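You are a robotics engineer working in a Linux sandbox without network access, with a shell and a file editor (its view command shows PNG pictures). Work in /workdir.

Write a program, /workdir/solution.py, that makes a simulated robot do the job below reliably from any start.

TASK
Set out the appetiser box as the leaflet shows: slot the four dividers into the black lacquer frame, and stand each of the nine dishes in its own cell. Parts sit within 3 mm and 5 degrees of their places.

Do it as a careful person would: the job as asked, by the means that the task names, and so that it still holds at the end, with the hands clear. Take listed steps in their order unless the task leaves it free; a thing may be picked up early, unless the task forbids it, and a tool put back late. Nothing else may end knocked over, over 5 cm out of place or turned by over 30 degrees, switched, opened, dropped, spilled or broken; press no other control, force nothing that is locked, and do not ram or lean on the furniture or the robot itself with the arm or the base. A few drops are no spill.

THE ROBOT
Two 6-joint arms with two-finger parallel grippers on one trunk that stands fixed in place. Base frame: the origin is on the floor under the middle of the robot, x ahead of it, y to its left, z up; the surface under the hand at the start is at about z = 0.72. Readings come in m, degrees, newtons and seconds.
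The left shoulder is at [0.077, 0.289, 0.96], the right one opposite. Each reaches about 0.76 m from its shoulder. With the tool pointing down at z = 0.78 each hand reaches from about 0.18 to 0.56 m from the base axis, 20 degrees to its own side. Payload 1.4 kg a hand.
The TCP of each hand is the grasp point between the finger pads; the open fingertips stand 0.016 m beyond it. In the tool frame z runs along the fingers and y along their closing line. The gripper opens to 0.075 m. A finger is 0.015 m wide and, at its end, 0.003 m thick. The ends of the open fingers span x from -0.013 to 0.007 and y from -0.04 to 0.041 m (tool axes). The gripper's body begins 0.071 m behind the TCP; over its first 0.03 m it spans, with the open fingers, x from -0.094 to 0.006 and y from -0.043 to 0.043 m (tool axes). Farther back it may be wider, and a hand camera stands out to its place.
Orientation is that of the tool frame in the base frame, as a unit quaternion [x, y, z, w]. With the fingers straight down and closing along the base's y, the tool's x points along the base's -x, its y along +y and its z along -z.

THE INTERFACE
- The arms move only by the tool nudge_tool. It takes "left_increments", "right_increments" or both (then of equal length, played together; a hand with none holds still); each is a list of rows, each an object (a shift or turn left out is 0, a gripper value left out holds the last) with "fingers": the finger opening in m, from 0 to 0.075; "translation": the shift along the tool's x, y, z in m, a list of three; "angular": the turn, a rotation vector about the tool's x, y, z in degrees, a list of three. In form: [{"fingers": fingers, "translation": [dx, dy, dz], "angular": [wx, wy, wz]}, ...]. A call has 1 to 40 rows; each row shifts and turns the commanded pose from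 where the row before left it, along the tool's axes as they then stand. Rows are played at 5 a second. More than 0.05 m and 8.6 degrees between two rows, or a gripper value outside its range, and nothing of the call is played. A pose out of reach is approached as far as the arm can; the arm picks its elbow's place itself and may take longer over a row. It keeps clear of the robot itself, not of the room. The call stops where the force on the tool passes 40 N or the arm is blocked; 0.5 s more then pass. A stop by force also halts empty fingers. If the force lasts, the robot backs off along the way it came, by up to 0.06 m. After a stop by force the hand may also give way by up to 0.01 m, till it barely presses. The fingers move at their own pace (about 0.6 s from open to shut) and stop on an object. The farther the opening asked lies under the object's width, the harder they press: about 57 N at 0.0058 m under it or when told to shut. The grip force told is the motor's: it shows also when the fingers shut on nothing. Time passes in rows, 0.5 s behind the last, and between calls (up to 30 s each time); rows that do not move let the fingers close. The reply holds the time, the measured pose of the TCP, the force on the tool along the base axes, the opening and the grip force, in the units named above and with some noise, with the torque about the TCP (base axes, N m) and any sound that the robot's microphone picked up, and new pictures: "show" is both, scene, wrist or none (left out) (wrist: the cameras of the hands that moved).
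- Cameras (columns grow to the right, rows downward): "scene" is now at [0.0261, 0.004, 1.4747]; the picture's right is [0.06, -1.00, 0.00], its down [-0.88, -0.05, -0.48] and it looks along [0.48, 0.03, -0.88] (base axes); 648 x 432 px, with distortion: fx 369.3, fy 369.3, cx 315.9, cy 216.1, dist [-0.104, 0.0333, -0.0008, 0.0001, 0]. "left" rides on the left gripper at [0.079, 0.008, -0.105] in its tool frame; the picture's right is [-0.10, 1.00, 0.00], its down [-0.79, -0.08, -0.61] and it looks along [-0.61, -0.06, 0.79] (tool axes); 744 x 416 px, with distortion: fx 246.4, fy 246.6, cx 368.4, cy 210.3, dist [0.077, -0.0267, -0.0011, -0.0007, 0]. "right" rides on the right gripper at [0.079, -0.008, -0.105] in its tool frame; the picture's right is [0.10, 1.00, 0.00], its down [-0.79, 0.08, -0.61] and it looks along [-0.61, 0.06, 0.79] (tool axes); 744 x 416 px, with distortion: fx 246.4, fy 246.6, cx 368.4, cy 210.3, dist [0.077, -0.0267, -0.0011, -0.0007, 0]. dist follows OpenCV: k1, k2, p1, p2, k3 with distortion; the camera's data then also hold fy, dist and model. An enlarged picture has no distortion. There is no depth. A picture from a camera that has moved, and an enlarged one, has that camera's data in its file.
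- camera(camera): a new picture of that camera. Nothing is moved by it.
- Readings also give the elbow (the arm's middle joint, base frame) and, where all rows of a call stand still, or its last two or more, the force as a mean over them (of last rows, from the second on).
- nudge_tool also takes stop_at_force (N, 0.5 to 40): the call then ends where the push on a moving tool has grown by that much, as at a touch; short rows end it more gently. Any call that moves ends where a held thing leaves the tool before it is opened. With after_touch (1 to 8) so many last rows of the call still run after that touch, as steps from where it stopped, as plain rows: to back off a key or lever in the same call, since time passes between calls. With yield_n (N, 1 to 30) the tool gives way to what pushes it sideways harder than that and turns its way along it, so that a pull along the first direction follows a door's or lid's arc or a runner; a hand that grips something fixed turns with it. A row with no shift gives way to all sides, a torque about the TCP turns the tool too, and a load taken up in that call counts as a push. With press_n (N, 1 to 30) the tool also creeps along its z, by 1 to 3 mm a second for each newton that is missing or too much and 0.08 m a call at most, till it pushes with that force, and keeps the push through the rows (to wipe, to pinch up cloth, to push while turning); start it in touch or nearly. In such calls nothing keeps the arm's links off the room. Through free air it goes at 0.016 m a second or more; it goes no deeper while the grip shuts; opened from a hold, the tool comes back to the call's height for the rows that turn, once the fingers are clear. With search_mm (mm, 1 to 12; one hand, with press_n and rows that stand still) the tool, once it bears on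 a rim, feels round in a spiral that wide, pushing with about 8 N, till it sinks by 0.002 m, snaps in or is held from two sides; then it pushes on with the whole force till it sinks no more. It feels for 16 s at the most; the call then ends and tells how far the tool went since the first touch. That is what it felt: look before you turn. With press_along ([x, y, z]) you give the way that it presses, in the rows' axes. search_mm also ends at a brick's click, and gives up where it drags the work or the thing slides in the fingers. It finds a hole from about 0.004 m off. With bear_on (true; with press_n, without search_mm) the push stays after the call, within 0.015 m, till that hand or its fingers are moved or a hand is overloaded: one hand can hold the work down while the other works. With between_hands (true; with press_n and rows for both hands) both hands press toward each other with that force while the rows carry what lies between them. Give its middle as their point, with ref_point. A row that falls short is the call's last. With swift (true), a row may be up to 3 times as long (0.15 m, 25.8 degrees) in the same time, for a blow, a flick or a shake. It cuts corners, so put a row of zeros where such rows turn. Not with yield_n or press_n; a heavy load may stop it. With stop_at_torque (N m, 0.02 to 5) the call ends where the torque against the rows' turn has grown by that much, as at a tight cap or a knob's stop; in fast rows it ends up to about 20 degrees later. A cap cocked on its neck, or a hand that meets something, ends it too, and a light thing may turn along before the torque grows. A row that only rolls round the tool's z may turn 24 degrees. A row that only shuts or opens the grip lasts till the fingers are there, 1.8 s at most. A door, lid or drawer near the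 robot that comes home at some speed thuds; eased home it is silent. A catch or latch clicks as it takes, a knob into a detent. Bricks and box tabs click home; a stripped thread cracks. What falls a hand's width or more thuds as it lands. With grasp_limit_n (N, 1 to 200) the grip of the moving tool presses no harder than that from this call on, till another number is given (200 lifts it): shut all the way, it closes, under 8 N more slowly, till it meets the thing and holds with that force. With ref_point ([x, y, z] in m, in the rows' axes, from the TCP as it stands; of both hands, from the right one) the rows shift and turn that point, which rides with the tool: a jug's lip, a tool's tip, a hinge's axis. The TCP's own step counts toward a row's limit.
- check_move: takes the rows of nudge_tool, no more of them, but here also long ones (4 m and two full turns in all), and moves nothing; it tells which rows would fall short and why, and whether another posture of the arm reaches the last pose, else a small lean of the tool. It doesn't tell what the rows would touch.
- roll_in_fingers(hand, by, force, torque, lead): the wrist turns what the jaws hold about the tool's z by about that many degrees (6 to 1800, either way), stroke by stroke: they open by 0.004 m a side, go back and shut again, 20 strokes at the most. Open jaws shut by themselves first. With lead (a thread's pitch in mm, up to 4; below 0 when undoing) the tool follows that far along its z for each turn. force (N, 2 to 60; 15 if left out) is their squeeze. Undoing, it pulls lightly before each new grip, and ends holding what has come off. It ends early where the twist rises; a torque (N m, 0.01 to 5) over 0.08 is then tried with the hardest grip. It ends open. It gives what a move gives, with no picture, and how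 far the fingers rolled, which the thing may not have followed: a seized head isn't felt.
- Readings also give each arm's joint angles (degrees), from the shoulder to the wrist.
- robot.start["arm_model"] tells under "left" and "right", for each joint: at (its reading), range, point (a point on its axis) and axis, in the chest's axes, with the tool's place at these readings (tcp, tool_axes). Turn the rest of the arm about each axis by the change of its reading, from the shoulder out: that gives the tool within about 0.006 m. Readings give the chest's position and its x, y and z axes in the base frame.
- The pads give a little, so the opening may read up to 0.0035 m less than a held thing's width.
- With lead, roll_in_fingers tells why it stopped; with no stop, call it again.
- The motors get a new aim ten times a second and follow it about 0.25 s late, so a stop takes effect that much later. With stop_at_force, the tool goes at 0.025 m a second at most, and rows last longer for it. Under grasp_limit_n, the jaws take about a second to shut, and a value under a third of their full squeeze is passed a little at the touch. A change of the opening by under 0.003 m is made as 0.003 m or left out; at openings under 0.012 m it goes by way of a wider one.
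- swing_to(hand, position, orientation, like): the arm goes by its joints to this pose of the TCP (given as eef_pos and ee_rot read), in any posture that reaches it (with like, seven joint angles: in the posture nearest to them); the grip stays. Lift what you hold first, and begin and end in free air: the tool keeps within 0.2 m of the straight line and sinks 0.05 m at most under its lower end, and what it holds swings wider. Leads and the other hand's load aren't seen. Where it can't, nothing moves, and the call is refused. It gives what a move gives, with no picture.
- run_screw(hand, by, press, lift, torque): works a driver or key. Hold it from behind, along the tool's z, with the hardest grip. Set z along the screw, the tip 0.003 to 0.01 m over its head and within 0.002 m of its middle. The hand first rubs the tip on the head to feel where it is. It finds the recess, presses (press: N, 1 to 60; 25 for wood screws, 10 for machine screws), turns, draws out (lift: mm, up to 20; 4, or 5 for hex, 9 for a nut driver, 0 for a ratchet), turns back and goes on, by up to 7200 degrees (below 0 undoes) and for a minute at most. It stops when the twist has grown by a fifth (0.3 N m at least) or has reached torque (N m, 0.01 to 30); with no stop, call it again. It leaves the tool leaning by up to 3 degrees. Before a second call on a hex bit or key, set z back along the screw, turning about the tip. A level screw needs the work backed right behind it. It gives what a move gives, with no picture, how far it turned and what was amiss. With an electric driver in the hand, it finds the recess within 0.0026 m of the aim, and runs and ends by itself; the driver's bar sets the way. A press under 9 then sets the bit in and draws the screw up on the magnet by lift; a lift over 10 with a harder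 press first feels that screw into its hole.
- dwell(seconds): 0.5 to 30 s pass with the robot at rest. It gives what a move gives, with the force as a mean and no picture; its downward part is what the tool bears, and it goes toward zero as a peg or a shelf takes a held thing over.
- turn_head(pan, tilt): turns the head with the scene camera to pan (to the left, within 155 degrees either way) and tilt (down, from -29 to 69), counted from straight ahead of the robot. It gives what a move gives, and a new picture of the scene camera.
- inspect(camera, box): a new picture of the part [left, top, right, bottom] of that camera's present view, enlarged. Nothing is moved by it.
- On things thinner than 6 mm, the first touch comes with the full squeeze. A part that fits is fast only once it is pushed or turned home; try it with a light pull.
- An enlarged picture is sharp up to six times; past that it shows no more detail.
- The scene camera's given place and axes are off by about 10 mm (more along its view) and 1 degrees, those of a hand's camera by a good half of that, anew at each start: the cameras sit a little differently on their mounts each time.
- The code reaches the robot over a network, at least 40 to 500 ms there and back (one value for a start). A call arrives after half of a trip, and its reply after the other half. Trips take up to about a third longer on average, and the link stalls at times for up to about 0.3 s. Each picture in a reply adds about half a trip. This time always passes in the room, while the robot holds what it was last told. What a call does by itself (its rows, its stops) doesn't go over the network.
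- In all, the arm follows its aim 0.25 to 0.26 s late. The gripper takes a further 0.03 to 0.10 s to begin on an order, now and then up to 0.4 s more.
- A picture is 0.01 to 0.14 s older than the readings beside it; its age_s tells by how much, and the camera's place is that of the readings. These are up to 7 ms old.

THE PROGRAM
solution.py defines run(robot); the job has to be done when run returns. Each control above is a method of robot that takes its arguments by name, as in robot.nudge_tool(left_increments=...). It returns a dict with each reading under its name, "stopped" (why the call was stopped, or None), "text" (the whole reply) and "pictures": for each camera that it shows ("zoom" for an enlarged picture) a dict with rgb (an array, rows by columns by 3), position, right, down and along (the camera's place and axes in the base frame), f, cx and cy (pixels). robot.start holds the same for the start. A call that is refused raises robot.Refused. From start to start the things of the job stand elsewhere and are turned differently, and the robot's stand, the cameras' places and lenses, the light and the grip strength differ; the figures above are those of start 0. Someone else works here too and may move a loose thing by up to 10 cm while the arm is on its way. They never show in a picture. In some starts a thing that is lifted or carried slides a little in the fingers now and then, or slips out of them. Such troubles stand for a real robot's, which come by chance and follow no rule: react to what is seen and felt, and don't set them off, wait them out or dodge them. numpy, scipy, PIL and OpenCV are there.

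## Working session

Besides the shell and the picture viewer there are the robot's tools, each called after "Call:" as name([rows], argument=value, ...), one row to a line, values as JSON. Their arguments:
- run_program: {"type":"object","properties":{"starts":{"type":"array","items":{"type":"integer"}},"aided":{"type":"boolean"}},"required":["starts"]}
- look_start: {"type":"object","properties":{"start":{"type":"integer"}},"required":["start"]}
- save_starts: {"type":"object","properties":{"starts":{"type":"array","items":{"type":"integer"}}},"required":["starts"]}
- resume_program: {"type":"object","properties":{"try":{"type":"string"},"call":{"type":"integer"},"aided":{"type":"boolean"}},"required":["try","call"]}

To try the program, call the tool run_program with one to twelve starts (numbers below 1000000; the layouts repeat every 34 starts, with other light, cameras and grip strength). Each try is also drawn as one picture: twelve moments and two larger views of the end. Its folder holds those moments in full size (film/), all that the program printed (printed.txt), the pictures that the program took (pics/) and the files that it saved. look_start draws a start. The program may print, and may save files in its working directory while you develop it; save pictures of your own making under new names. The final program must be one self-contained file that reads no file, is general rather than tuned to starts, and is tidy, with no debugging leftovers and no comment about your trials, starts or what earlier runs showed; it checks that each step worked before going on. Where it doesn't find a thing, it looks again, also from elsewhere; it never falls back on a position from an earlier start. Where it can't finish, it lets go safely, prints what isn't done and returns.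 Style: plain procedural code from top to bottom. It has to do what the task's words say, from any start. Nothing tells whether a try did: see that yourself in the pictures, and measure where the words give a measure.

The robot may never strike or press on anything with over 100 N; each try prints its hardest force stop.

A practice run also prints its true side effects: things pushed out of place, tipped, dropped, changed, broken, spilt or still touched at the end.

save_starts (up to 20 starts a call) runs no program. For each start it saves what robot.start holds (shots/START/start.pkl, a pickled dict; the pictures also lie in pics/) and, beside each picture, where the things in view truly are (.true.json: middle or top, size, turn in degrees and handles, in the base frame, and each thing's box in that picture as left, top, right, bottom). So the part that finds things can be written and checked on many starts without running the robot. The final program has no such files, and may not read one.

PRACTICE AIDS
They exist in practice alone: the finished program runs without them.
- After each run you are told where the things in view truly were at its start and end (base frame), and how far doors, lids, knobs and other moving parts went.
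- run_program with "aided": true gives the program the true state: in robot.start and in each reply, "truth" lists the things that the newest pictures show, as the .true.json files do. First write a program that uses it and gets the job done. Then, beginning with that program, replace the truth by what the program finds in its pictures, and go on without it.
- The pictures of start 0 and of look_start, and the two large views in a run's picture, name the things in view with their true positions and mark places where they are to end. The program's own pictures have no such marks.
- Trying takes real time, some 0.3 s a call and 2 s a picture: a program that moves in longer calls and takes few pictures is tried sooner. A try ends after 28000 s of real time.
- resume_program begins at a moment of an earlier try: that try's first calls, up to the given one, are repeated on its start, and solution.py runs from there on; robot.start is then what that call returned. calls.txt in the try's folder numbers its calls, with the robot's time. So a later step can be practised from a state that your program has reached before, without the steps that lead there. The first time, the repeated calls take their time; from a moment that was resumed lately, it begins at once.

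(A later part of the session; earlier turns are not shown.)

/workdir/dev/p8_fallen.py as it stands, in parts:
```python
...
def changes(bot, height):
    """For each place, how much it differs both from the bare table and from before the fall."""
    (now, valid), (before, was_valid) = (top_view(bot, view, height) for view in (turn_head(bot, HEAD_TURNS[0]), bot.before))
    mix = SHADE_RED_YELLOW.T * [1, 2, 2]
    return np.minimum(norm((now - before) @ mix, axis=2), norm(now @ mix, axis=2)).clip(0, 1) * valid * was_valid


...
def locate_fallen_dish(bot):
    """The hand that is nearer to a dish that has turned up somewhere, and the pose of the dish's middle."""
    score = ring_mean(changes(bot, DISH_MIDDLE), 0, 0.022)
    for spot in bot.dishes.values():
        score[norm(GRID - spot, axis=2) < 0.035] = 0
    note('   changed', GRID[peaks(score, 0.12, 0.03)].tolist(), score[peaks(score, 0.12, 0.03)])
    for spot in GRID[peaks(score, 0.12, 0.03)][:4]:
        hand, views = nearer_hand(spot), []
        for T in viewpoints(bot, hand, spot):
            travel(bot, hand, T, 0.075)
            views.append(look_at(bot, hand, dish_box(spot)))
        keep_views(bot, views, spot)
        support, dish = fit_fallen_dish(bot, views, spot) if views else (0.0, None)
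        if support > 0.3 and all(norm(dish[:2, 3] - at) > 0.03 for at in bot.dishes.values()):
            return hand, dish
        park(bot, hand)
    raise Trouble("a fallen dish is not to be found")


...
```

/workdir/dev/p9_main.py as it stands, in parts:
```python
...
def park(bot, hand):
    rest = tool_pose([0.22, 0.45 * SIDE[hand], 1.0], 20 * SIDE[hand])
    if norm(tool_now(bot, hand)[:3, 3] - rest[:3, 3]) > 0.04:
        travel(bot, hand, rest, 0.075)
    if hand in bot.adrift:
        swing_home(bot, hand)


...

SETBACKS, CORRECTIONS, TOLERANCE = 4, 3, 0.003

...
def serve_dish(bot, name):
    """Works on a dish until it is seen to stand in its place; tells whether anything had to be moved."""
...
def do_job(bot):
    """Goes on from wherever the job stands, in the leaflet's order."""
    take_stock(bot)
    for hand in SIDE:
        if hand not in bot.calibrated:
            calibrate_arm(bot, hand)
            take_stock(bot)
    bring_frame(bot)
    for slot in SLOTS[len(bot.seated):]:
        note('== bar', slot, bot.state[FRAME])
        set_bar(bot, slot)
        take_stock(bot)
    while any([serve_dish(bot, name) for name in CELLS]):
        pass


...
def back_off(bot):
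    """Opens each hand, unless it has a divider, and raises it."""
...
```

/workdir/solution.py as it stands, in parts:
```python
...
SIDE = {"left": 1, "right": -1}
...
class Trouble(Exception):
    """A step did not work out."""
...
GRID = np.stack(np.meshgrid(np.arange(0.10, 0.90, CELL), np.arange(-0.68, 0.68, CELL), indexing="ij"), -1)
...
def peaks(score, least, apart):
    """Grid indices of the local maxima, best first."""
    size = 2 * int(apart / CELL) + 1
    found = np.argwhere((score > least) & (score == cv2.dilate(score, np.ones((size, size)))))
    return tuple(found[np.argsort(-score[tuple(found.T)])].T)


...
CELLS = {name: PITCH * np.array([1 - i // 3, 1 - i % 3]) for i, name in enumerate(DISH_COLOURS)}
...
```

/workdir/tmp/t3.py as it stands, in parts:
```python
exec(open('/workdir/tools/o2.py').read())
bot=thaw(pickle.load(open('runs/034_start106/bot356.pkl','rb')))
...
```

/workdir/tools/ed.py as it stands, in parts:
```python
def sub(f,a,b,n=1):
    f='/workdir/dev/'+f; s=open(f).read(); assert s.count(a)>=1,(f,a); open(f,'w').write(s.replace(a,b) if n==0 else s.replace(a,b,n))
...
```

```bash
cd /workdir && cat dev/p7_plan.py dev/p8_dishes.py
```

```text
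# ---------------------------------------------------------------- keeping clear

CAMERA_BODY = np.array([[x, y, z] for x, z in ((0.098, -0.118), (0.088, -0.101), (0.072, -0.098), (0.04, -0.1))
                        for y in (-0.015, 0.015)])
GRIPPER_BODY = np.array([[x, y, -0.071] for x in np.linspace(-0.094, 0.014, 5) for y in (-0.043, 0, 0.043)])


def prism(place, half=(0, 0), radius=0.0, top=0.0):
    """A thing on the table: a rectangle, grown by a radius, up to a height."""
    return SimpleNamespace(pose=on_table(np.r_[place, 0][:3]), half=np.array(half), radius=radius, top=top)


def dish_prism(spot):
    return prism(spot, radius=DISH_RADIUS, top=FRAME_FLOOR + DISH_TOP)


def frame_prism(place):
    return prism(place, (FRAME_HALF, FRAME_HALF), top=FRAME_TOP)


def fixtures(bot):
    """The plate that the arms stand on, the rack and the dividers in it."""
    return ([prism([-0.14, 0], (0.3, 0.44), top=0.145)]
            + [prism(place, (0.125, 0.026), top=0.008) for place in bot.rack]
            + [prism(place, (BAR_HALF, BAR_THICK / 2), top=0.028) for places in bot.bars.values() for place in places])


def gaps(points, thing):
    """How far points of the room are from a thing; below 0 inside it."""
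    local = (points - thing.pose[:3, 3]) @ thing.pose[:3, :3]
    beyond = np.abs(local[:, :2]) - thing.half
    beside = norm(np.maximum(beyond, 0), axis=1) + np.minimum(beyond.max(1), 0) - thing.radius
    above = local[:, 2] - thing.top
    return np.where((beside > 0) & (above > 0), np.hypot(beside, above), np.maximum(beside, above))


def clearance(T, width, things):
    """The least gap between the open hand and the table or the things on it."""
    fingers = [finger_corners(width, side) for side in (-1, 1)]
    points = apply(T, np.vstack([CAMERA_BODY, GRIPPER_BODY, *fingers, *[(f[:2] + f[[5, 2]]) / 2 for f in fingers]]))
    return min([points[:, 2].min() - TABLE] + [gaps(points, thing).min() for thing in things])


def flat(spots):
    return np.c_[spots, np.full(len(spots), TABLE)]


def foot_height(bot, spot):
    return FRAME_FLOOR * (gaps(flat([spot]), frame_prism(bot.state[FRAME]))[0] < 0)


def obstacles(bot, name=None, spot=None):
    """All things but the named dish. For a grip at a spot inside the frame, the fingertips may dip into it."""
    frame = frame_prism(bot.state[FRAME])
    if spot is not None and foot_height(bot, spot):
        frame.top -= 0.012
    return [dish_prism(at) for other, at in bot.dishes.items() if other != name] + fixtures(bot) + [frame]


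# ---------------------------------------------------------------- bringing the frame within reach

WORK_AREA = np.array([[0.355, -0.045, -0.2], [0.435, 0.025, 0.2]])  # least and most x, y and turn
FRAME_EDGE = np.vstack([edge([FRAME_HALF, -FRAME_HALF - 0.006, 0], [FRAME_HALF, FRAME_HALF + 0.006, 0], 20)[:, :3]
                        @ turned(90 * quarter).T for quarter in range(4)])


def within_reach(place):
    return bool(((WORK_AREA[0] < place) & (place < WORK_AREA[1])).all())


def swept(way):
    return np.vstack([apply(on_table(place), FRAME_EDGE) for place in way])


def in_the_way(way, thing, margin):
    """Whether the frame ends too near a thing, or comes too near it and nearer than it began."""
    first, least, last = (gaps(points, thing).min() for points in way)
    return last < margin or least < min(margin, first - 0.002)


def plan_drag(bot):
    """The frame's places on its way to the work area, and the dishes that must make room."""
    start, options = bot.state[FRAME], []
    for x in (0.37, 0.385, 0.4, 0.415):
        for y in (-0.03, -0.01, 0.01):
            for corner in ((0.5, 0.5, 0.5), (0.2, 0.8, 0.3), (0, 1, 0), (0, 1, 1), (0.8, 0.2, 0.5)):
                goal = np.array([x, y, 0.0])
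                way = np.vstack([np.linspace(start, start + corner * (goal - start), 9)[:-1],
                                 np.linspace(start + corner * (goal - start), goal, 9)])
                points = swept(way[:1]), swept(way), swept(way[-1:])
                blocking = [name for name, spot in bot.dishes.items() if in_the_way(points, dish_prism(spot), 0.018)]
                faults = sum(in_the_way(points, thing, 0.012) for thing in fixtures(bot))
                overhang = max(0.0, bot.table_edge + 0.01 - points[1][:, 0].min())
                length = norm(np.diff(way[:, :2], axis=0), axis=1).sum()
                options.append((10 * faults + 300 * overhang + len(blocking) + 4 * length + 8 * (x + y), way, blocking))
    return min(options, key=lambda option: option[0])[1:]


def plan_wall_grip(bot, way):
    """The hand and the pinch on a wall that take the frame farthest along its way, and how far."""
    things = [dish_prism(spot) for spot in bot.dishes.values()] + fixtures(bot)
    pull, options = heading(way[-1] - way[0]), []
    for hand, quarter, along, yaw, tilt in product(SIDE, range(4), (-0.07, 0, 0.07), (0, 180), (0, 12, 24, 36)):
        wall = pose(rotation=turned(90 * quarter)) @ tool_pose([along, FRAME_HALF - 0.0045, FRAME_TOP], yaw, tilt)
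        poses = [on_table(place) @ wall for place in way]
        if leeway(hand, shifted(poses[0], 0.08 * UP)) < 8 or clearance(poses[0], 0.036, things) < 0.006:
            continue
        count = next((i for i, T in enumerate(poses) if leeway(hand, T) < 10), len(way))
        lever = abs((poses[0][:2, 3] - way[0][:2]) @ turned(pull)[:2, 1])
        options.append((count - 10 * lever - 10 * abs(along) - tilt / 30, count, hand, wall))
    _, count, hand, wall = max(options, key=lambda option: option[0], default=(0, 0, None, None))
    if count < 3:
        raise Trouble("no wall of the frame can be gripped")
    return hand, wall, count


def drag_frame(bot, way):
    hand, wall, count = plan_wall_grip(bot, way)
    note('   drag', hand, count, wall[:3, 3], tool_angles(wall).round(), way[0], way[8], way[-1])
    travel(bot, hand, shifted(on_table(way[0]) @ wall, 0.08 * UP), 0.036)
    for height in (0.03, 0.0):
        if not see_frame(bot, [look(bot, hand)]) or norm(bot.state[FRAME][:2] - way[0][:2]) > 0.02:
            raise Trouble("the frame is not where it was")
        move(bot, hand, shifted(on_table(bot.state[FRAME]) @ wall, height * UP), step=0.01)
    if not 0.005 < grip(bot, hand, 0.0, grasp_limit_n=200) < 0.012:
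        raise Trouble("the fingers did not close on the frame's wall")
    move(bot, hand, *[on_table(place) @ wall for place in way[1:count]], step=0.01)
    end = on_table(way[count - 1]) @ wall
    note('   lag', mm((end - tool_now(bot, hand))[:3, 3]), bot.reply[hand + '_ft_force'])
    further = shifted(end, 0.6 * (end - tool_now(bot, hand))[:3, 3] * [1, 1, 0])
    if leeway(hand, further) > 10:
        move(bot, hand, further, step=0.003)
    frame = tool_now(bot, hand) @ inv(wall)
    assume(bot, FRAME, np.r_[frame[:2, 3], np.radians(heading(frame[:, 0]))], [0.006, 0.006, 0.06])
    grip(bot, hand, 0.026)
    move(bot, hand, shifted(tool_now(bot, hand), 0.08 * UP), step=0.015)
    see_frame(bot, [look(bot, hand)])
    note('   dragged', bot.state[FRAME])


# ---------------------------------------------------------------- the dishes

PITCH = 2 * GROOVE
CELLS = {name: PITCH * np.array([1 - i // 3, 1 - i % 3]) for i, name in enumerate(DISH_COLOURS)}
DISH_GRIP_HEIGHT, DISH_SQUEEZE, DISH_CARRY = 0.040, 28, 0.07
DISH_TILTS = (-20, -10, 0, 5, 10, 15, 20, 25, 30, 35, 40, 45, 50, 55, 60, 63)
DISH_SLIDE = (0.003, 0.0005, 0.003, 0.01, 0.06, 0.001)


def rim_outline(eye):
    angle = np.linspace(0, 2 * np.pi, 60, endpoint=False)
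    out = np.c_[np.cos(angle), np.sin(angle), 0 * angle]
    return np.vstack([np.hstack([radius * out + DISH_RIM * UP, way * np.cross(UP, out), 0 * out])
                      for radius, way in ((DISH_RADIUS, 1), (DISH_INNER, -1))])


def cell_spot(bot, name):
    return apply(on_table(bot.state[FRAME]), np.r_[CELLS[name], 0])[:2]


def see_dish(bot, camera, place, slack=None):
    close = look_at(bot, camera, apply(place(bot.state), box_corners([-0.032, -0.032, 0.03], [0.032, 0.032, 0.045])))
    return see(bot, [close], place, rim_outline, (30, 0.33 if camera == "scene" else 0.5), slack, (60, 30, 14))


def see_standing_dish(bot, camera, foot):
    return see_dish(bot, camera, lambda state: on_table(state[TARGET], foot))


def see_held_dish(bot, hand):
    reading = read_pose(bot.reply, hand)
    return see_dish(bot, hand, lambda state: true_tool(state, hand, reading) @ in_hand(bot, state), (HELD, DISH_SLIDE))


def nearer_hand(spot):
    return min(SIDE, key=lambda hand: norm(spot - ARM_BASE[hand]))


def viewpoints(bot, hand, spot):
    """Up to three poses from which the hand's camera sees a spot of the table well."""
    out = spot - ARM_BASE[hand]
    tilt = np.clip((norm(out) - 0.44) * 190, 0, 30)
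    over = ARM_BASE[hand] + min(norm(out), 0.605) * out / norm(out)
    poses = [tool_pose(np.r_[over - 0.02 * turned(heading(out) + swing)[:2, 0], TABLE + height], heading(out) + swing, tilt)
             for swing, height in ((0, 0.13), (-40, 0.13), (40, 0.13), (0, 0.18), (-90, 0.13), (90, 0.13))]
    return islice((T for T in poses if leeway(hand, T) > 0 and can_reach(bot, hand, T)), 3)


def examine(bot, hand, name):
    """Brings the hand's camera over a dish and measures where it and its neighbours stand now."""
    spot = bot.dishes[name]
    foot = foot_height(bot, spot)
    for T in viewpoints(bot, hand, spot):
        travel(bot, hand, T, 0.075)
        view = look(bot, hand)
        seen = find_dishes(bot, view, foot)
        bot.bare |= find_bare_table(bot, view)
        if name in seen and norm(seen[name][0] - spot) < 0.04:
            bot.dishes.update({other: at for other, (at, sure) in seen.items() if sure > 3 and norm(at - spot) < 0.2})
            assume(bot, TARGET, np.r_[seen[name][0], 0], [0.003, 0.003, 0.001])
            if see_standing_dish(bot, hand, foot):
                bot.dishes[name] = bot.state[TARGET][:2].copy()
                return
    raise Trouble(f"the {name} dish is not where it was")


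def dish_grip(spot, foot, yaw, tilt):
    """At a steep tilt the fingers take the dish nearer their ends, which gains reach."""
    short = np.clip((tilt - 40) * 0.0005, 0, 0.011)
    return on_table(np.r_[spot, np.radians(yaw)], foot) @ tool_pose([-short, 0, DISH_GRIP_HEIGHT], tilt=tilt)


def dish_grips(hand, spot, foot, tilt, things):
    """The worth and yaw of each grip at this tilt that has room, best first."""
    options = []
    for swing in range(-90, 91, 10):
        yaw = heading(spot - ARM_BASE[hand]) + swing
        T = dish_grip(spot, foot, yaw, tilt)
        room = min(leeway(hand, T), leeway(hand, shifted(T, DISH_CARRY * UP)))
        gap = clearance(T, 0.062 if foot else 0.07, things) if room > (2 if tilt > 55 else 8) else 0
        if gap > 0.004:
            options.append((min(room, 20) / 20 + min(gap, 0.012) / 0.004 - (swing / 70) ** 2, yaw))
    return sorted(options, reverse=True)


def plan_carry(bot, hand, name, spots, tilts):
    """The first of the spots that the dish can be taken to, with the tilt and both yaws for it."""
    start = bot.dishes[name]

    def grips_at(spot, tilt):
        return dish_grips(hand, spot, foot_height(bot, spot), tilt, obstacles(bot, name, spot))

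    def reachable(spot, tilt, grips):
        while grips and not can_get_to(bot, hand, dish_grip(spot, foot_height(bot, spot), grips[0][1], tilt)):
            grips.pop(0)
        return bool(grips)

    picks = {tilt: grips_at(start, tilt) for tilt in tilts}
    for spot in spots:
        puts = {tilt: grips_at(spot, tilt) for tilt in tilts if picks[tilt]}
        worth = {tilt: picks[tilt][0][0] + puts[tilt][0][0] - abs(tilt) / 15 for tilt in puts if puts[tilt]}
        for tilt in sorted(worth, key=worth.get, reverse=True):
            if reachable(start, tilt, picks[tilt]) and reachable(spot, tilt, puts[tilt]):
                return SimpleNamespace(spot=spot, tilt=tilt, take_yaw=picks[tilt][0][1], put_yaw=puts[tilt][0][1])
    return None


def take_dish(bot, hand, name, yaw, tilt):
    foot = foot_height(bot, bot.dishes[name])
    width = 0.063 if foot else 0.07
    over = max(0.028, 0.0015 * tilt - 0.01)

    def goal(height):
        return dish_grip(bot.state[TARGET][:2], foot + height, yaw, tilt)

    move(bot, hand, goal(max(over, 0.06)), goal(over), fingers=width)
    if not see_standing_dish(bot, hand, foot):
        raise Trouble(f"the {name} dish has gone from under the hand")
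    move(bot, hand, goal(0.02), goal(0.0), step=0.008)
    if tilt <= 30 and not see_standing_dish(bot, hand, foot):
        raise Trouble(f"the {name} dish is not between the fingers")
    close_on_dish(bot, hand, foot)


def close_on_dish(bot, hand, foot):
    yaw, tilt, _ = tool_angles(tool_now(bot, hand))
    seen = inv(on_table(np.r_[bot.state[TARGET][:2], np.radians(yaw)], foot)) @ tool_now(bot, hand)
    note('   close', mm(np.r_[seen[:3, 3], tool_angles(seen)]))
    seen[1, 3] = 0.0
    bot.grasp = inv(seen)
    assume(bot, HELD, 0.0, [0.001, 0.0005, 0.001, 0.01, 0.01, 0.001])
    grip(bot, hand, 0.0, grasp_limit_n=DISH_SQUEEZE)
    if not holds_dish(bot, hand):
        raise Trouble("the fingers did not close on a dish")


def holds_dish(bot, hand):
    return 0.035 < opening(bot, hand) < 0.062 and bot.reply[hand + "_finger_force"] > DISH_SQUEEZE / 4


def carry_dish(bot, hand, *goals, step=0.02):
    carry(bot, hand, *goals, step=step)
    if not holds_dish(bot, hand):
        raise Trouble("the dish has slipped from the fingers")


def bring_dish(bot, hand, stand):
    """Lifts the held dish, over its neighbours unless it is nearly there, to 2.5 cm above where it is to stand."""
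    start = held_now(bot, hand)
    carry_dish(bot, hand, shifted(start, 0.01 * UP), step=0.005)
    far = norm((stand - start)[:2, 3]) > 0.015
    over = [shifted(T, (TABLE + DISH_CARRY - T[2, 3]) * UP) for T in (start, stand) if far]
    carry_dish(bot, hand, *over, shifted(stand, 0.025 * UP))


def stand_dish(bot, hand, name, stand):
    """Eases the held dish down the last millimetres and lets go."""
    carry_dish(bot, hand, shifted(stand, 0.004 * UP), shifted(stand, -0.003 * UP), step=0.003)
    bot.dishes[name] = held_now(bot, hand)[:2, 3]
    grip(bot, hand, 0.063 if foot_height(bot, stand[:2, 3]) else 0.07)


def put_in_cell(bot, hand, name, yaw, aim):
    """Steers the held dish by eye to the middle of its cell, plus aim, and stands it there, anew while it is off."""
    def stand(height=0.0):
        return on_table(np.r_[cell_spot(bot, name) + aim + trim, np.radians(yaw)], FRAME_FLOOR + height)

    def miss(held):
        if not see_frame(bot, [look(bot, hand)], held_now(bot, hand) if held else None):
            raise Trouble("the frame is not where it was")
        if held:
            bot.cov[HELD, HELD] += np.diag(np.square(DISH_SLIDE)) / 50
            see_held_dish(bot, hand)
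            note('   miss', mm(np.r_[held_now(bot, hand)[:2, 3] - cell_spot(bot, name) - aim, held_now(bot, hand)[2, 3] - TABLE - FRAME_FLOOR]), 'held', mm(np.r_[bot.state[HELD][:3], np.degrees(bot.state[HELD][3:])]))
            return held_now(bot, hand)[:2, 3] - cell_spot(bot, name) - aim
        assume(bot, TARGET, np.r_[bot.dishes[name], 0], [0.003, 0.003, 0.001])
        if not see_standing_dish(bot, hand, FRAME_FLOOR):
            raise Trouble(f"the {name} dish does not stand in its cell")
        note('   stood', mm(np.r_[(bot.state[TARGET][:2] - cell_spot(bot, name)) @ on_table(bot.state[FRAME])[:2, :2], 0]), true_miss(bot, name))
        return bot.state[TARGET][:2] - cell_spot(bot, name) - aim

    trim = np.zeros(2)
    bring_dish(bot, hand, stand())
    miss(True)
    carry_dish(bot, hand, stand(0.004), step=0.008)
    trim -= 0.6 * np.clip(miss(True), -0.006, 0.006)
    for enough in (0.0013, 0.0014, 0.0016, 0.0018, np.inf):
        stand_dish(bot, hand, name, stand())
        error = miss(False)
        if norm(error) < enough:
            break
        trim -= 0.6 * np.clip(error, -0.006, 0.006)
        close_on_dish(bot, hand, FRAME_FLOOR)
        carry_dish(bot, hand, stand(0.007), step=0.004)
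    rise(bot, hand)


def put_on_spot(bot, hand, name, yaw, spot):
    stand = on_table(np.r_[spot, np.radians(yaw)], foot_height(bot, spot))
    bring_dish(bot, hand, stand)
    stand_dish(bot, hand, name, stand)
    rise(bot, hand)


def move_dish(bot, hand, name, plan, aim=None):
    """Carries out a plan, into the cell if an aim is given. After a setback the dish goes back where it stood."""
    take_dish(bot, hand, name, plan.take_yaw, plan.tilt)
    origin = bot.dishes.pop(name)
    try:
        if aim is None:
            put_on_spot(bot, hand, name, plan.put_yaw, plan.spot)
        else:
            put_in_cell(bot, hand, name, plan.put_yaw, aim)
    except Trouble:
        bot.fallen.add(name)
        if holds_dish(bot, hand):
            put_on_spot(bot, hand, name, plan.take_yaw, origin)
        raise


def parking_spots(bot, hand, name, keep_clear):
    """Bare spots in easy reach, away from other things and from the points to keep clear; nearest first."""
    spots = GRID[::10, ::10][bot.bare[::10, ::10]]
    spots = spots[((bot.area[0] < spots) & (spots < bot.area[1])).all(1)]
    for thing in obstacles(bot, name):
        spots = spots[gaps(flat(spots), thing) > DISH_RADIUS + 0.03]
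    spots = spots[norm(spots[:, None] - keep_clear[:, :2], axis=2).min(1, initial=1.0) > DISH_RADIUS + 0.035]
    reach = norm(spots - ARM_BASE[hand], axis=1)
    cost = norm(spots - bot.dishes[name], axis=1) + 3 * np.maximum(np.abs(reach - 0.4) - 0.08, 0)
    return [spots[i] for i in np.argsort(cost) if 0.26 < reach[i] < 0.54]


def put_aside(bot, name, keep_clear, hand=None):
    """Moves a dish to a free spot; where its neighbours leave no room for the hand, one of them goes first."""
    spot = bot.dishes[name]
    if hand is None:
        hand = nearer_hand(spot)
        examine(bot, hand, name)
    plan = plan_carry(bot, hand, name, parking_spots(bot, hand, name, keep_clear), DISH_TILTS)
    note('   aside', name, hand, plan)
    if plan is None:
        lane = np.linspace(spot, spot + 0.17 * (ARM_BASE[hand] - spot) / norm(ARM_BASE[hand] - spot), 9)
        loose = {other: norm(lane - at, axis=1).min() for other, at in bot.dishes.items()
                 if other != name and not foot_height(bot, at)}
        if min(loose.values(), default=1.0) > 0.09:
            raise Trouble(f"the {name} dish is out of reach")
        name = min(loose, key=loose.get)
        examine(bot, hand, name)
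        plan = plan_carry(bot, hand, name, parking_spots(bot, hand, name, np.vstack([keep_clear, flat(lane)])), DISH_TILTS)
        note('   aside first', name, hand, plan)
        if plan is None:
            raise Trouble(f"there is no room to grip the {name} dish")
    move_dish(bot, hand, name, plan)


def set_dish(bot, name, aim):
    """Takes a dish to its cell or, if the hand can't do that in one go, nearer to it."""
    spot, cell = bot.dishes[name], cell_spot(bot, name)
    for other, at in bot.dishes.items():
        if other != name and norm(at - cell) < GROOVE:
            return put_aside(bot, other, flat([spot]))
    hand = min(SIDE, key=lambda hand: max(norm(cell - ARM_BASE[hand]), norm(spot - ARM_BASE[hand])))
    examine(bot, hand, name)
    plan = plan_carry(bot, hand, name, [cell], [tilt for tilt in DISH_TILTS if tilt <= 30])
    note('   set', name, hand, plan)
    if plan is None:
        put_aside(bot, name, flat([spot]), hand)
    else:
        move_dish(bot, hand, name, plan, aim)
```

```bash
cd /workdir && cat dev/dbg.py dev/e12.py dev/e17.py dev/e18.py; cat tools/mk.sh tools/ed.py; ls
```

```text
import pickle,sys
np.set_printoptions(precision=4,suppress=True,linewidth=170)
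DBG={'n':0,'save':True,'keep':True,'log':None,'short':[]}
def note(*a):
    if DBG['log'] is None: print(*a)
    else: print(*a,file=DBG['log'],flush=True)
def debug(views,fit,outline,surprise,guess,expected,jump,spans):
    f=sys._getframe(2); tag=f.f_code.co_name
    if tag=='see_dish': tag=f.f_back.f_code.co_name
    tag=tag[4:]+'_'+views[0].camera[0]
    DBG['n']+=1
    if DBG.get('say',1): note(f"   [{DBG['n']}] {tag} found={fit.found} share={fit.share:.2f} surprise={surprise[0]:.1f}/{surprise[1]:.1f}")
    if not DBG['save']: return
    E=outline(inv(fit.pose)[:3,3])
    if DBG.get('keep') and (fit.share<0.62 or surprise[1]>4): pickle.dump(dict(views=[{k:(cv2.imencode('.png',x)[1] if k in('rgb','hidden') else x) for k,x in vars(v).items() if k!='tone'} for v in views],E=E,guess=guess,expected=expected,jump=jump,spans=spans,fit=vars(fit)),open(f"f{DBG['n']:03d}_{tag}.pkl",'wb'))
    for i,v in enumerate(views):
        im=(255*(v.rgb/255.)**0.7).astype(np.uint8)[...,::-1].copy()
        X=apply(fit.pose,E[:,:3]); uv=project(v,X[X[:,2]>0.02]); ok=is_clear(v,uv)
        for u,o in zip(uv,ok):
            if (np.abs(u)<2000).all(): cv2.circle(im,tuple(np.round(u*16).astype(int).tolist()),12,(0,255,0) if o else (255,0,255),-1,cv2.LINE_AA,4)
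        cv2.imwrite(f"d{DBG['n']:03d}_{tag}{i}.jpg",im,[cv2.IMWRITE_JPEG_QUALITY,80])
def truth(r,name): return [t for t in r['truth'] if name in t['name']]
def mm(p): return np.r_[np.array(p[:3])*1000,p[3:]].round(2)
class Proxy:
    def __init__(s,r): s.r=r; s.n=0; s.start=r.start; s.Refused=r.Refused
    def __getattr__(s,k):
        def call(**a):
            s.n+=1; f=sys._getframe(1); names=[]
            while f and len(names)<5: names.append(f.f_code.co_name); f=f.f_back
            r=getattr(s.r,k)(**a)
            if 'truth' in r: s.truth=r['truth']
            if k=='nudge_tool':
                h='left' if 'left_increments' in a else 'right'
                extra=[l for l in r['text'].split('\n') if l and not l.startswith(('time_s','left_','right_','chest','head pan','left joints allow','right joints allow','stopped in'))]
                note(f"      #{s.n} {r['time_s']}s {h[0]} {[n for n in names if n not in('play','move','carry','<genexpr>','<listcomp>')][:2]} {len(a[h+'_increments'])} p={r[h+'_eef_pos']} w={r[h+'_width']} g={r[h+'_finger_force']} F={r[h+'_ft_force']}",'STOP '+str(r['stopped']) if r['stopped'] else '','TEXT '+' '.join(extra) if extra else '')
            return r
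        return call
def true_things(bot): return {t['name']:t for t in getattr(bot.robot,'truth',[])}
def true_miss(bot,name):
    t=true_things(bot); f=t.get('lacquer frame'); d=t.get(name+' dish')
    if not f or not d: return ''
    yaw=np.degrees(bot.state[FRAME][2]); yaw+=wrapped(f['yaw']-yaw,90)
    return 'TRUE '+str((1000*((np.array(d['centre'])-f['centre'])[:2]@turned(yaw)[:2,:2]-CELLS[name])).round(1))
def pack(v): return {k:(cv2.imencode('.png',x)[1] if k in('rgb','hidden') else x) for k,x in vars(v).items() if k!='tone'}
def unpack(d):
    d=dict(d); d['rgb']=cv2.imdecode(d['rgb'],1); d['hidden']=cv2.imdecode(d['hidden'],0)
    d['tone']=cv2.GaussianBlur(np.sqrt(d['rgb'].astype(np.float32)+4),(0,0),0.7); return SimpleNamespace(**d)
def freeze(bot):
    d={k:v for k,v in vars(bot).items() if k not in('robot','lens','before','reply')}
    d['lens']={c:pack(v) for c,v in bot.lens.items()}; d['reply']={k:v for k,v in bot.reply.items() if k!='pictures'}
    d['before']=pack(bot.before) if getattr(bot,'before',None) else None
    return pickle.loads(pickle.dumps(d))
def thaw(d,robot=None):
    bot=SimpleNamespace(**d); bot.robot=robot; bot.lens={c:unpack(v) for c,v in d['lens'].items()}
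    bot.before=unpack(d['before']) if d['before'] else None
    return bot
def revive(robot,seated):
    r=robot.dwell(seconds=0.5); r['pictures']={c:robot.camera(camera=c)['pictures'][c] for c in ('left','right','scene')}
    robot.start=r; bot=new_bot(robot); bot.seated=SLOTS[:seated]; back_off(bot)
    for hand in SIDE: park(bot,hand)
    v=turn_head(bot,HEAD_TURNS[0]); bot.dishes={}; bot.bars={c:[] for c in BAR_TINT}
    bot.seated=[]; bot.state[FRAME]=find_frame(bot,v); loosen(bot,FRAME,[.012,.012,.05]); bot.seated=SLOTS[:seated]
    add_finds(bot,v); locate_frame(bot,v)
    for hand in SIDE: calibrate_arm(bot,hand)
    return bot
def keep_case(bot):
    n=getattr(bot.robot,'n',0); pickle.dump(freeze(bot),open(f'bot{n}.pkl','wb')); note('CASE',n)
def resumed(robot,cases):
    """cases: list of (run dir, call); picks the one whose time matches"""
    for d,n in cases:
        f=pickle.load(open(f'/workdir/runs/{d}/bot{n}.pkl','rb'))
        if abs(f['reply']['time_s']-robot.start['time_s'])<3 and norm(np.subtract(f['reply']['left_eef_pos'],robot.start['left_eef_pos']))<0.02:
            bot=thaw(f,robot); bot.reply=robot.start
            if not hasattr(bot,'area'):
                bot.area=np.array([[0.27,-0.55],[0.68,0.55]]); bare=np.zeros(GRID.shape[:2],np.uint8)
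                for p in bot.bare: bare|=(np.abs(GRID-p)<0.011).all(2)
                bot.bare=bare>0
            for k,v in NEW.items():
                if not hasattr(bot,k): setattr(bot,k,v)
            return bot
    raise SystemExit('no case')
NEW={'fallen':set()}
def keep_views(bot,views,spot):
    DBG['n']+=1; pickle.dump(dict(bot=freeze(bot),spot=spot,views=[[None,pack(v)] for v in views],truth=getattr(bot.robot,'truth',None)),open(f"case{DBG['n']:03d}.pkl",'wb'))
def all_cases():
    import glob
    return [(f.split('/')[-2],int(f.split('bot')[-1][:-4])) for f in sorted(glob.glob('/workdir/runs/*/bot*.pkl'))]
job=run
def run(robot):
    global print
    DBG['log']=open('log.txt','w'); plain=print; proxy=Proxy(robot)
    def both(*a,**k):
        plain(*[str(x)[:70] for x in a],**k)
        if 'file' not in k:
            plain('PRINT',*a,file=DBG['log'],flush=True)
            plain('TRUTH',[(t['name'],t['centre'],t['yaw'],t['tilt']) for t in getattr(proxy,'truth',[])],file=DBG['log'],flush=True)
    def quiet(*a,**k):
        if 'file' in k: plain(*a,**k)
        else: both(*a,**k)
    print=quiet
    job(proxy)
job=run
def run(robot):
    global print
    DBG['log']=open('log.txt','w'); plain=print; proxy=Proxy(robot)
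    def both(*a,**k):
        plain(*[str(x)[:70] for x in a],**k)
        if 'file' not in k:
            plain('PRINT',*a,file=DBG['log'],flush=True)
            plain('TRUTH',[(t['name'],t['centre'],t['yaw'],t['tilt']) for t in getattr(proxy,'truth',[])],file=DBG['log'],flush=True)
    def quiet(*a,**k):
        if 'file' in k: plain(*a,**k)
        else: both(*a,**k)
    print=quiet
    bot=resumed(proxy,all_cases()); back_off(bot); bot.fallen|=set(CELLS)-set(bot.dishes)
    for _ in range(3):
        try:
            take_stock(bot); print('ok'); return
        except (Trouble,robot.Refused) as t: print('Setback',t); back_off(bot)
SEED,TRIALS=1,7
def run(robot):
    global print
    DBG['log']=open('log.txt','w'); plain=print; proxy=Proxy(robot)
    def both(*a,**k):
        plain(*[str(x)[:70] for x in a],**k)
        if 'file' not in k:
            plain('PRINT',*a,file=DBG['log'],flush=True)
            plain('TRUTH',[(t['name'],t['centre'],t['yaw'],t['tilt']) for t in getattr(proxy,'truth',[])],file=DBG['log'],flush=True)
    def quiet(*a,**k):
        if 'file' in k: plain(*a,**k)
        else: both(*a,**k)
    print=quiet
    bot=resumed(proxy,all_cases()); back_off(bot); bot.fallen|=set(CELLS)-set(bot.dishes)
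    def stock():
        for _ in range(3):
            try:
                take_stock(bot); return True
            except (Trouble,robot.Refused) as t: print('Setback',t); back_off(bot)
    stock(); rng=np.random.default_rng(SEED)
    for k in range(TRIALS):
        loose=[n for n,at in bot.dishes.items() if not foot_height(bot,at) and 0.28<norm(at-ARM_BASE[nearer_hand(at)])<0.55]
        name=loose[rng.integers(len(loose))]; hand=nearer_hand(bot.dishes[name])
        try:
            examine(bot,hand,name); spot=bot.dishes[name]
            tilts=[t for t in (50,45,40,35,30,20,10,0) if dish_grips(hand,spot,0,t,obstacles(bot,name))]
            if not tilts: continue
            take_dish(bot,hand,name,dish_grips(hand,spot,0,tilts[0],obstacles(bot,name))[0][1],tilts[0]); bot.dishes.pop(name); bot.fallen.add(name)
            for _ in range(200):
                at=bot.state[FRAME][:2]+rng.uniform([-0.12,-0.2],[0.1,0.2]); T=tool_pose(np.r_[at,TABLE+rng.uniform(0.10,0.13)],heading(at-ARM_BASE[hand])+rng.uniform(-60,60),rng.uniform(-40,-10),rng.uniform(-30,30))
                if leeway(hand,T)>5 and can_reach(bot,hand,shifted(tool_now(bot,hand),0.08*UP),T): break
            move(bot,hand,shifted(tool_now(bot,hand),0.08*UP),T); grip(bot,hand,0.075); proxy.dwell(seconds=2)
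        except (Trouble,robot.Refused) as t: print('bench',t); back_off(bot)
        for h in SIDE: park(bot,h)
        turn_head(bot,HEAD_TURNS[0]); t=true_things(bot).get(name+' dish'); print('drop',name,t and (t['centre'],t['tilt']))
        if not stock(): return
        t=true_things(bot).get(name+' dish'); print('  ->',t and (t['centre'],t['tilt']))
#!/bin/bash
cd /workdir; cat dev/p[0-9]_*.py dev/dbg.py dev/$1.py > solution.py
def sub(f,a,b,n=1):
    f='/workdir/dev/'+f; s=open(f).read(); assert s.count(a)>=1,(f,a); open(f,'w').write(s.replace(a,b) if n==0 else s.replace(a,b,n))
def between(f,a,b,new):
    f='/workdir/dev/'+f; s=open(f).read(); i=s.index(a); j=s.index(b,i) if b else len(s); open(f,'w').write(s[:i]+new+s[j:])
dev
dev_ctx4
dev_ctx5
dev_ctx6
pics
runs
shots
solution.py
start0
tmp
tools
```

```bash
cd /workdir && cp -r dev dev_ctx7 && grep -h "leant" -r runs/039*/log.txt | head -3 | cut -c1-400; ls runs | tail -12; cat tools/sum.py
```

```text
      #138 734.1s l ['travel', 'locate_fallen_dish'] 8 p=[0.3923, 0.6616, 0.85] w=0.0745 g=0.0 F=[-3.4, -3.8, 1.6]  TEXT the left forearm leant on something, up to 8 N
      #141 735.0s l ['travel', 'locate_fallen_dish'] 1 p=[0.3927, 0.6622, 0.8507] w=0.0745 g=0.2 F=[2.7, 1.4, 0.6]  TEXT the left forearm leant on something, up to 4 N
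      #142 737.0s l ['travel', 'locate_fallen_dish'] 7 p=[0.391, 0.6783, 0.8525] w=0.0745 g=0.1 F=[-1.0, -1.4, 1.3]  TEXT the left forearm leant on something, up to 8 N
034_start110
034_start112
034_start116
034_start121
034_start127
034_start133
034_start149
035_start106
036_start116
037_start106
038_start116
039_start106
import sys,glob,re
for d in sorted(glob.glob(f'/workdir/runs/{sys.argv[1]}_start{sys.argv[2] if len(sys.argv)>2 else ""}*')):
    out=[]; head={}
    for l in open(d+'/log.txt'):
        l=l.strip()
        if l.startswith('== bar'): out.append(l[9:10].upper()+':')
        elif l.startswith('== frame'): out.append('F')
        elif l.startswith('== '): out.append(l[3:6])
        elif l.startswith('bar '):
            g=[[float(x) for x in re.findall(r'-?\d+\.?\d*',t)] for t in re.findall(r'\[([^\]]*)\]',l)]
            out.append(f'A({g[1][0]:.0f},{g[1][2]:.0f},{g[1][4]:.0f})' if g[2][2] else '' if out[-1][0]=='A' else 't' if g[0][4]>6 else 'h'); out[-1]=out[-1] or '.'
        elif l.startswith('home'):
            v=[float(x) for x in re.findall(r'-?\d+\.?\d*',l)]; out.append(f'={max(v[:2]):.0f}'+('' if 'True' in l else '?'))
        elif l.startswith('stood'): out[-1]+='+'
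        elif l.startswith('aside'): out.append('a')
        elif l.startswith('miss') and 'False' in l: out.append('m?')
        elif l.startswith('survey') and not l.startswith('survey scene (0, 58)'): out.append('S'+l[7])
        elif l.startswith('HEAD'):
            v=[float(x) for x in re.findall(r'-?\d+\.?\d*',l.split('TRUE')[0])]; head[l[5:8]]=(v[0]**2+v[1]**2)**.5
        elif l.startswith('PRINT'): out.append('!'+l[6:50].replace('Setback: ','')+'!')
        elif l.startswith('#') and ('STOP' in l or 'TEXT' in l): out.append('<'+l.split()[0]+' '+re.search(r"\['(\w+)",l).group(1)+' '+re.split('STOP |TEXT ',l)[1].replace('stopped in ','')[:52]+'>')
    print(d.split('start')[1],' '.join(out),'| head max %.1f'%max(head.values(),default=0))
```

```bash
cd /workdir && grep -l "leant" -r runs/*/log.txt | tr '\n' ' '; cat > tmp/ed1.py <<'EOF'
import sys; sys.path.insert(0,'/workdir/tools')
from ed import *
sub('p8_fallen.py','''    return np.minimum(norm((now - before) @ mix, axis=2), norm(now @ mix, axis=2)).clip(0, 1) * valid * was_valid
''','''    near = ((bot.area[0] - [0.06, 0.05] < GRID) & (GRID < bot.area[1] + [0.15, 0.05])).all(2)
    return np.minimum(norm((now - before) @ mix, axis=2), norm(now @ mix, axis=2)).clip(0, 1) * valid * was_valid * near
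''')
sub('p8_fallen.py','for spot in GRID[peaks(score, 0.12, 0.03)][:4]:','for spot in GRID[peaks(score, 0.2, 0.03)][:4]:')
sub('p8_fallen.py','if support > 0.3 and all','if support > 0.4 and all')
sub('p9_main.py','SETBACKS, CORRECTIONS, TOLERANCE = 4, 3, 0.003','SETBACKS, CORRECTIONS, TOLERANCE = 15, 3, 0.003')
sub('p9_main.py','''    while any([serve_dish(bot, name) for name in CELLS]):
        pass
''','''    for _ in range(6):
        if not any([serve_dish(bot, name) for name in CELLS]):
            return
    raise Trouble("the dishes won't stay in their places")
''')
sub('p9_main.py','''    back_off(bot)
    left = [''','''    back_off(bot)
    for hand in SIDE:
        with suppress(Trouble, bot.robot.Refused):
            park(bot, hand)
    left = [''')
EOF
python3 tmp/ed1.py && bash tools/mk.sh e12 && python3 -c "import ast;ast.parse(open('solution.py').read())"; grep -h "changed" runs/03[789]*/log.txt | cut -c1-260
```

```text
runs/034_start133/log.txt runs/039_start106/log.txt    changed [[0.5840000000000004, -0.14599999999999957], [0.2060000000000001, -0.10599999999999954], [0.2640000000000001, -0.12999999999999956], [0.39600000000000024, 0.0520000000000006], [0.43000000000000027, -0.04999999999999949], [0.28600000000000014, 0.0520
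   changed [[0.5320000000000004, -0.2659999999999997], [0.2000000000000001, -0.10599999999999954], [0.4340000000000003, -0.0639999999999995], [0.39000000000000024, 0.06000000000000061], [0.28200000000000014, 0.0480000000000006], [0.3500000000000002, 0.02600000
   changed [[0.5220000000000004, -0.2659999999999997], [0.1920000000000001, -0.10799999999999954], [0.42400000000000027, -0.0619999999999995], [0.3740000000000002, 0.026000000000000578], [0.38200000000000023, 0.05800000000000061], [0.27200000000000013, 0.04800
   changed [[0.30800000000000016, -0.2579999999999997], [0.5360000000000004, -0.09599999999999953], [0.43000000000000027, -0.68], [0.43000000000000027, 0.044000000000000594], [0.4380000000000003, -0.0679999999999995], [0.4760000000000003, -0.033999999999999475
   changed [[0.5880000000000004, -0.14399999999999957], [0.2100000000000001, -0.10399999999999954], [0.2660000000000001, -0.12799999999999956], [0.40000000000000024, 0.0520000000000006], [0.4400000000000003, -0.057999999999999496], [0.29000000000000015, 0.0520
   changed [[0.5480000000000004, -0.2639999999999997], [0.2100000000000001, -0.10399999999999954], [0.4440000000000003, -0.0619999999999995], [0.29000000000000015, 0.0500000000000006], [0.3600000000000002, 0.02800000000000058], [0.39800000000000024, 0.06000000
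   changed [[0.29400000000000015, -0.04199999999999948], [0.4420000000000003, -0.07199999999999951], [0.3480000000000002, -0.32599999999999973], [0.31200000000000017, -0.12799999999999956], [0.3780000000000002, 0.05800000000000061], [0.29000000000000015, 0.052
   changed [[0.40000000000000024, 0.6780000000000012], [0.1, 0.6780000000000012], [0.30200000000000016, 0.0520000000000006], [0.28800000000000014, -0.11599999999999955], [0.38400000000000023, 0.056000000000000605], [0.3800000000000002, -0.02999999999999947], [
   changed [[0.42600000000000027, 0.6720000000000012], [0.42600000000000027, 0.6740000000000012], [0.28400000000000014, 0.6780000000000012], [0.23200000000000012, 0.6660000000000011], [0.30600000000000016, -0.011999999999999456], [0.6140000000000004, 0.6700000
   changed [[0.4460000000000003, 0.6740000000000012], [0.4460000000000003, 0.6700000000000012], [0.4460000000000003, 0.6720000000000012], [0.4520000000000003, 0.6720000000000012], [0.4520000000000003, 0.6700000000000012], [0.4500000000000003, 0.678000000000001
```

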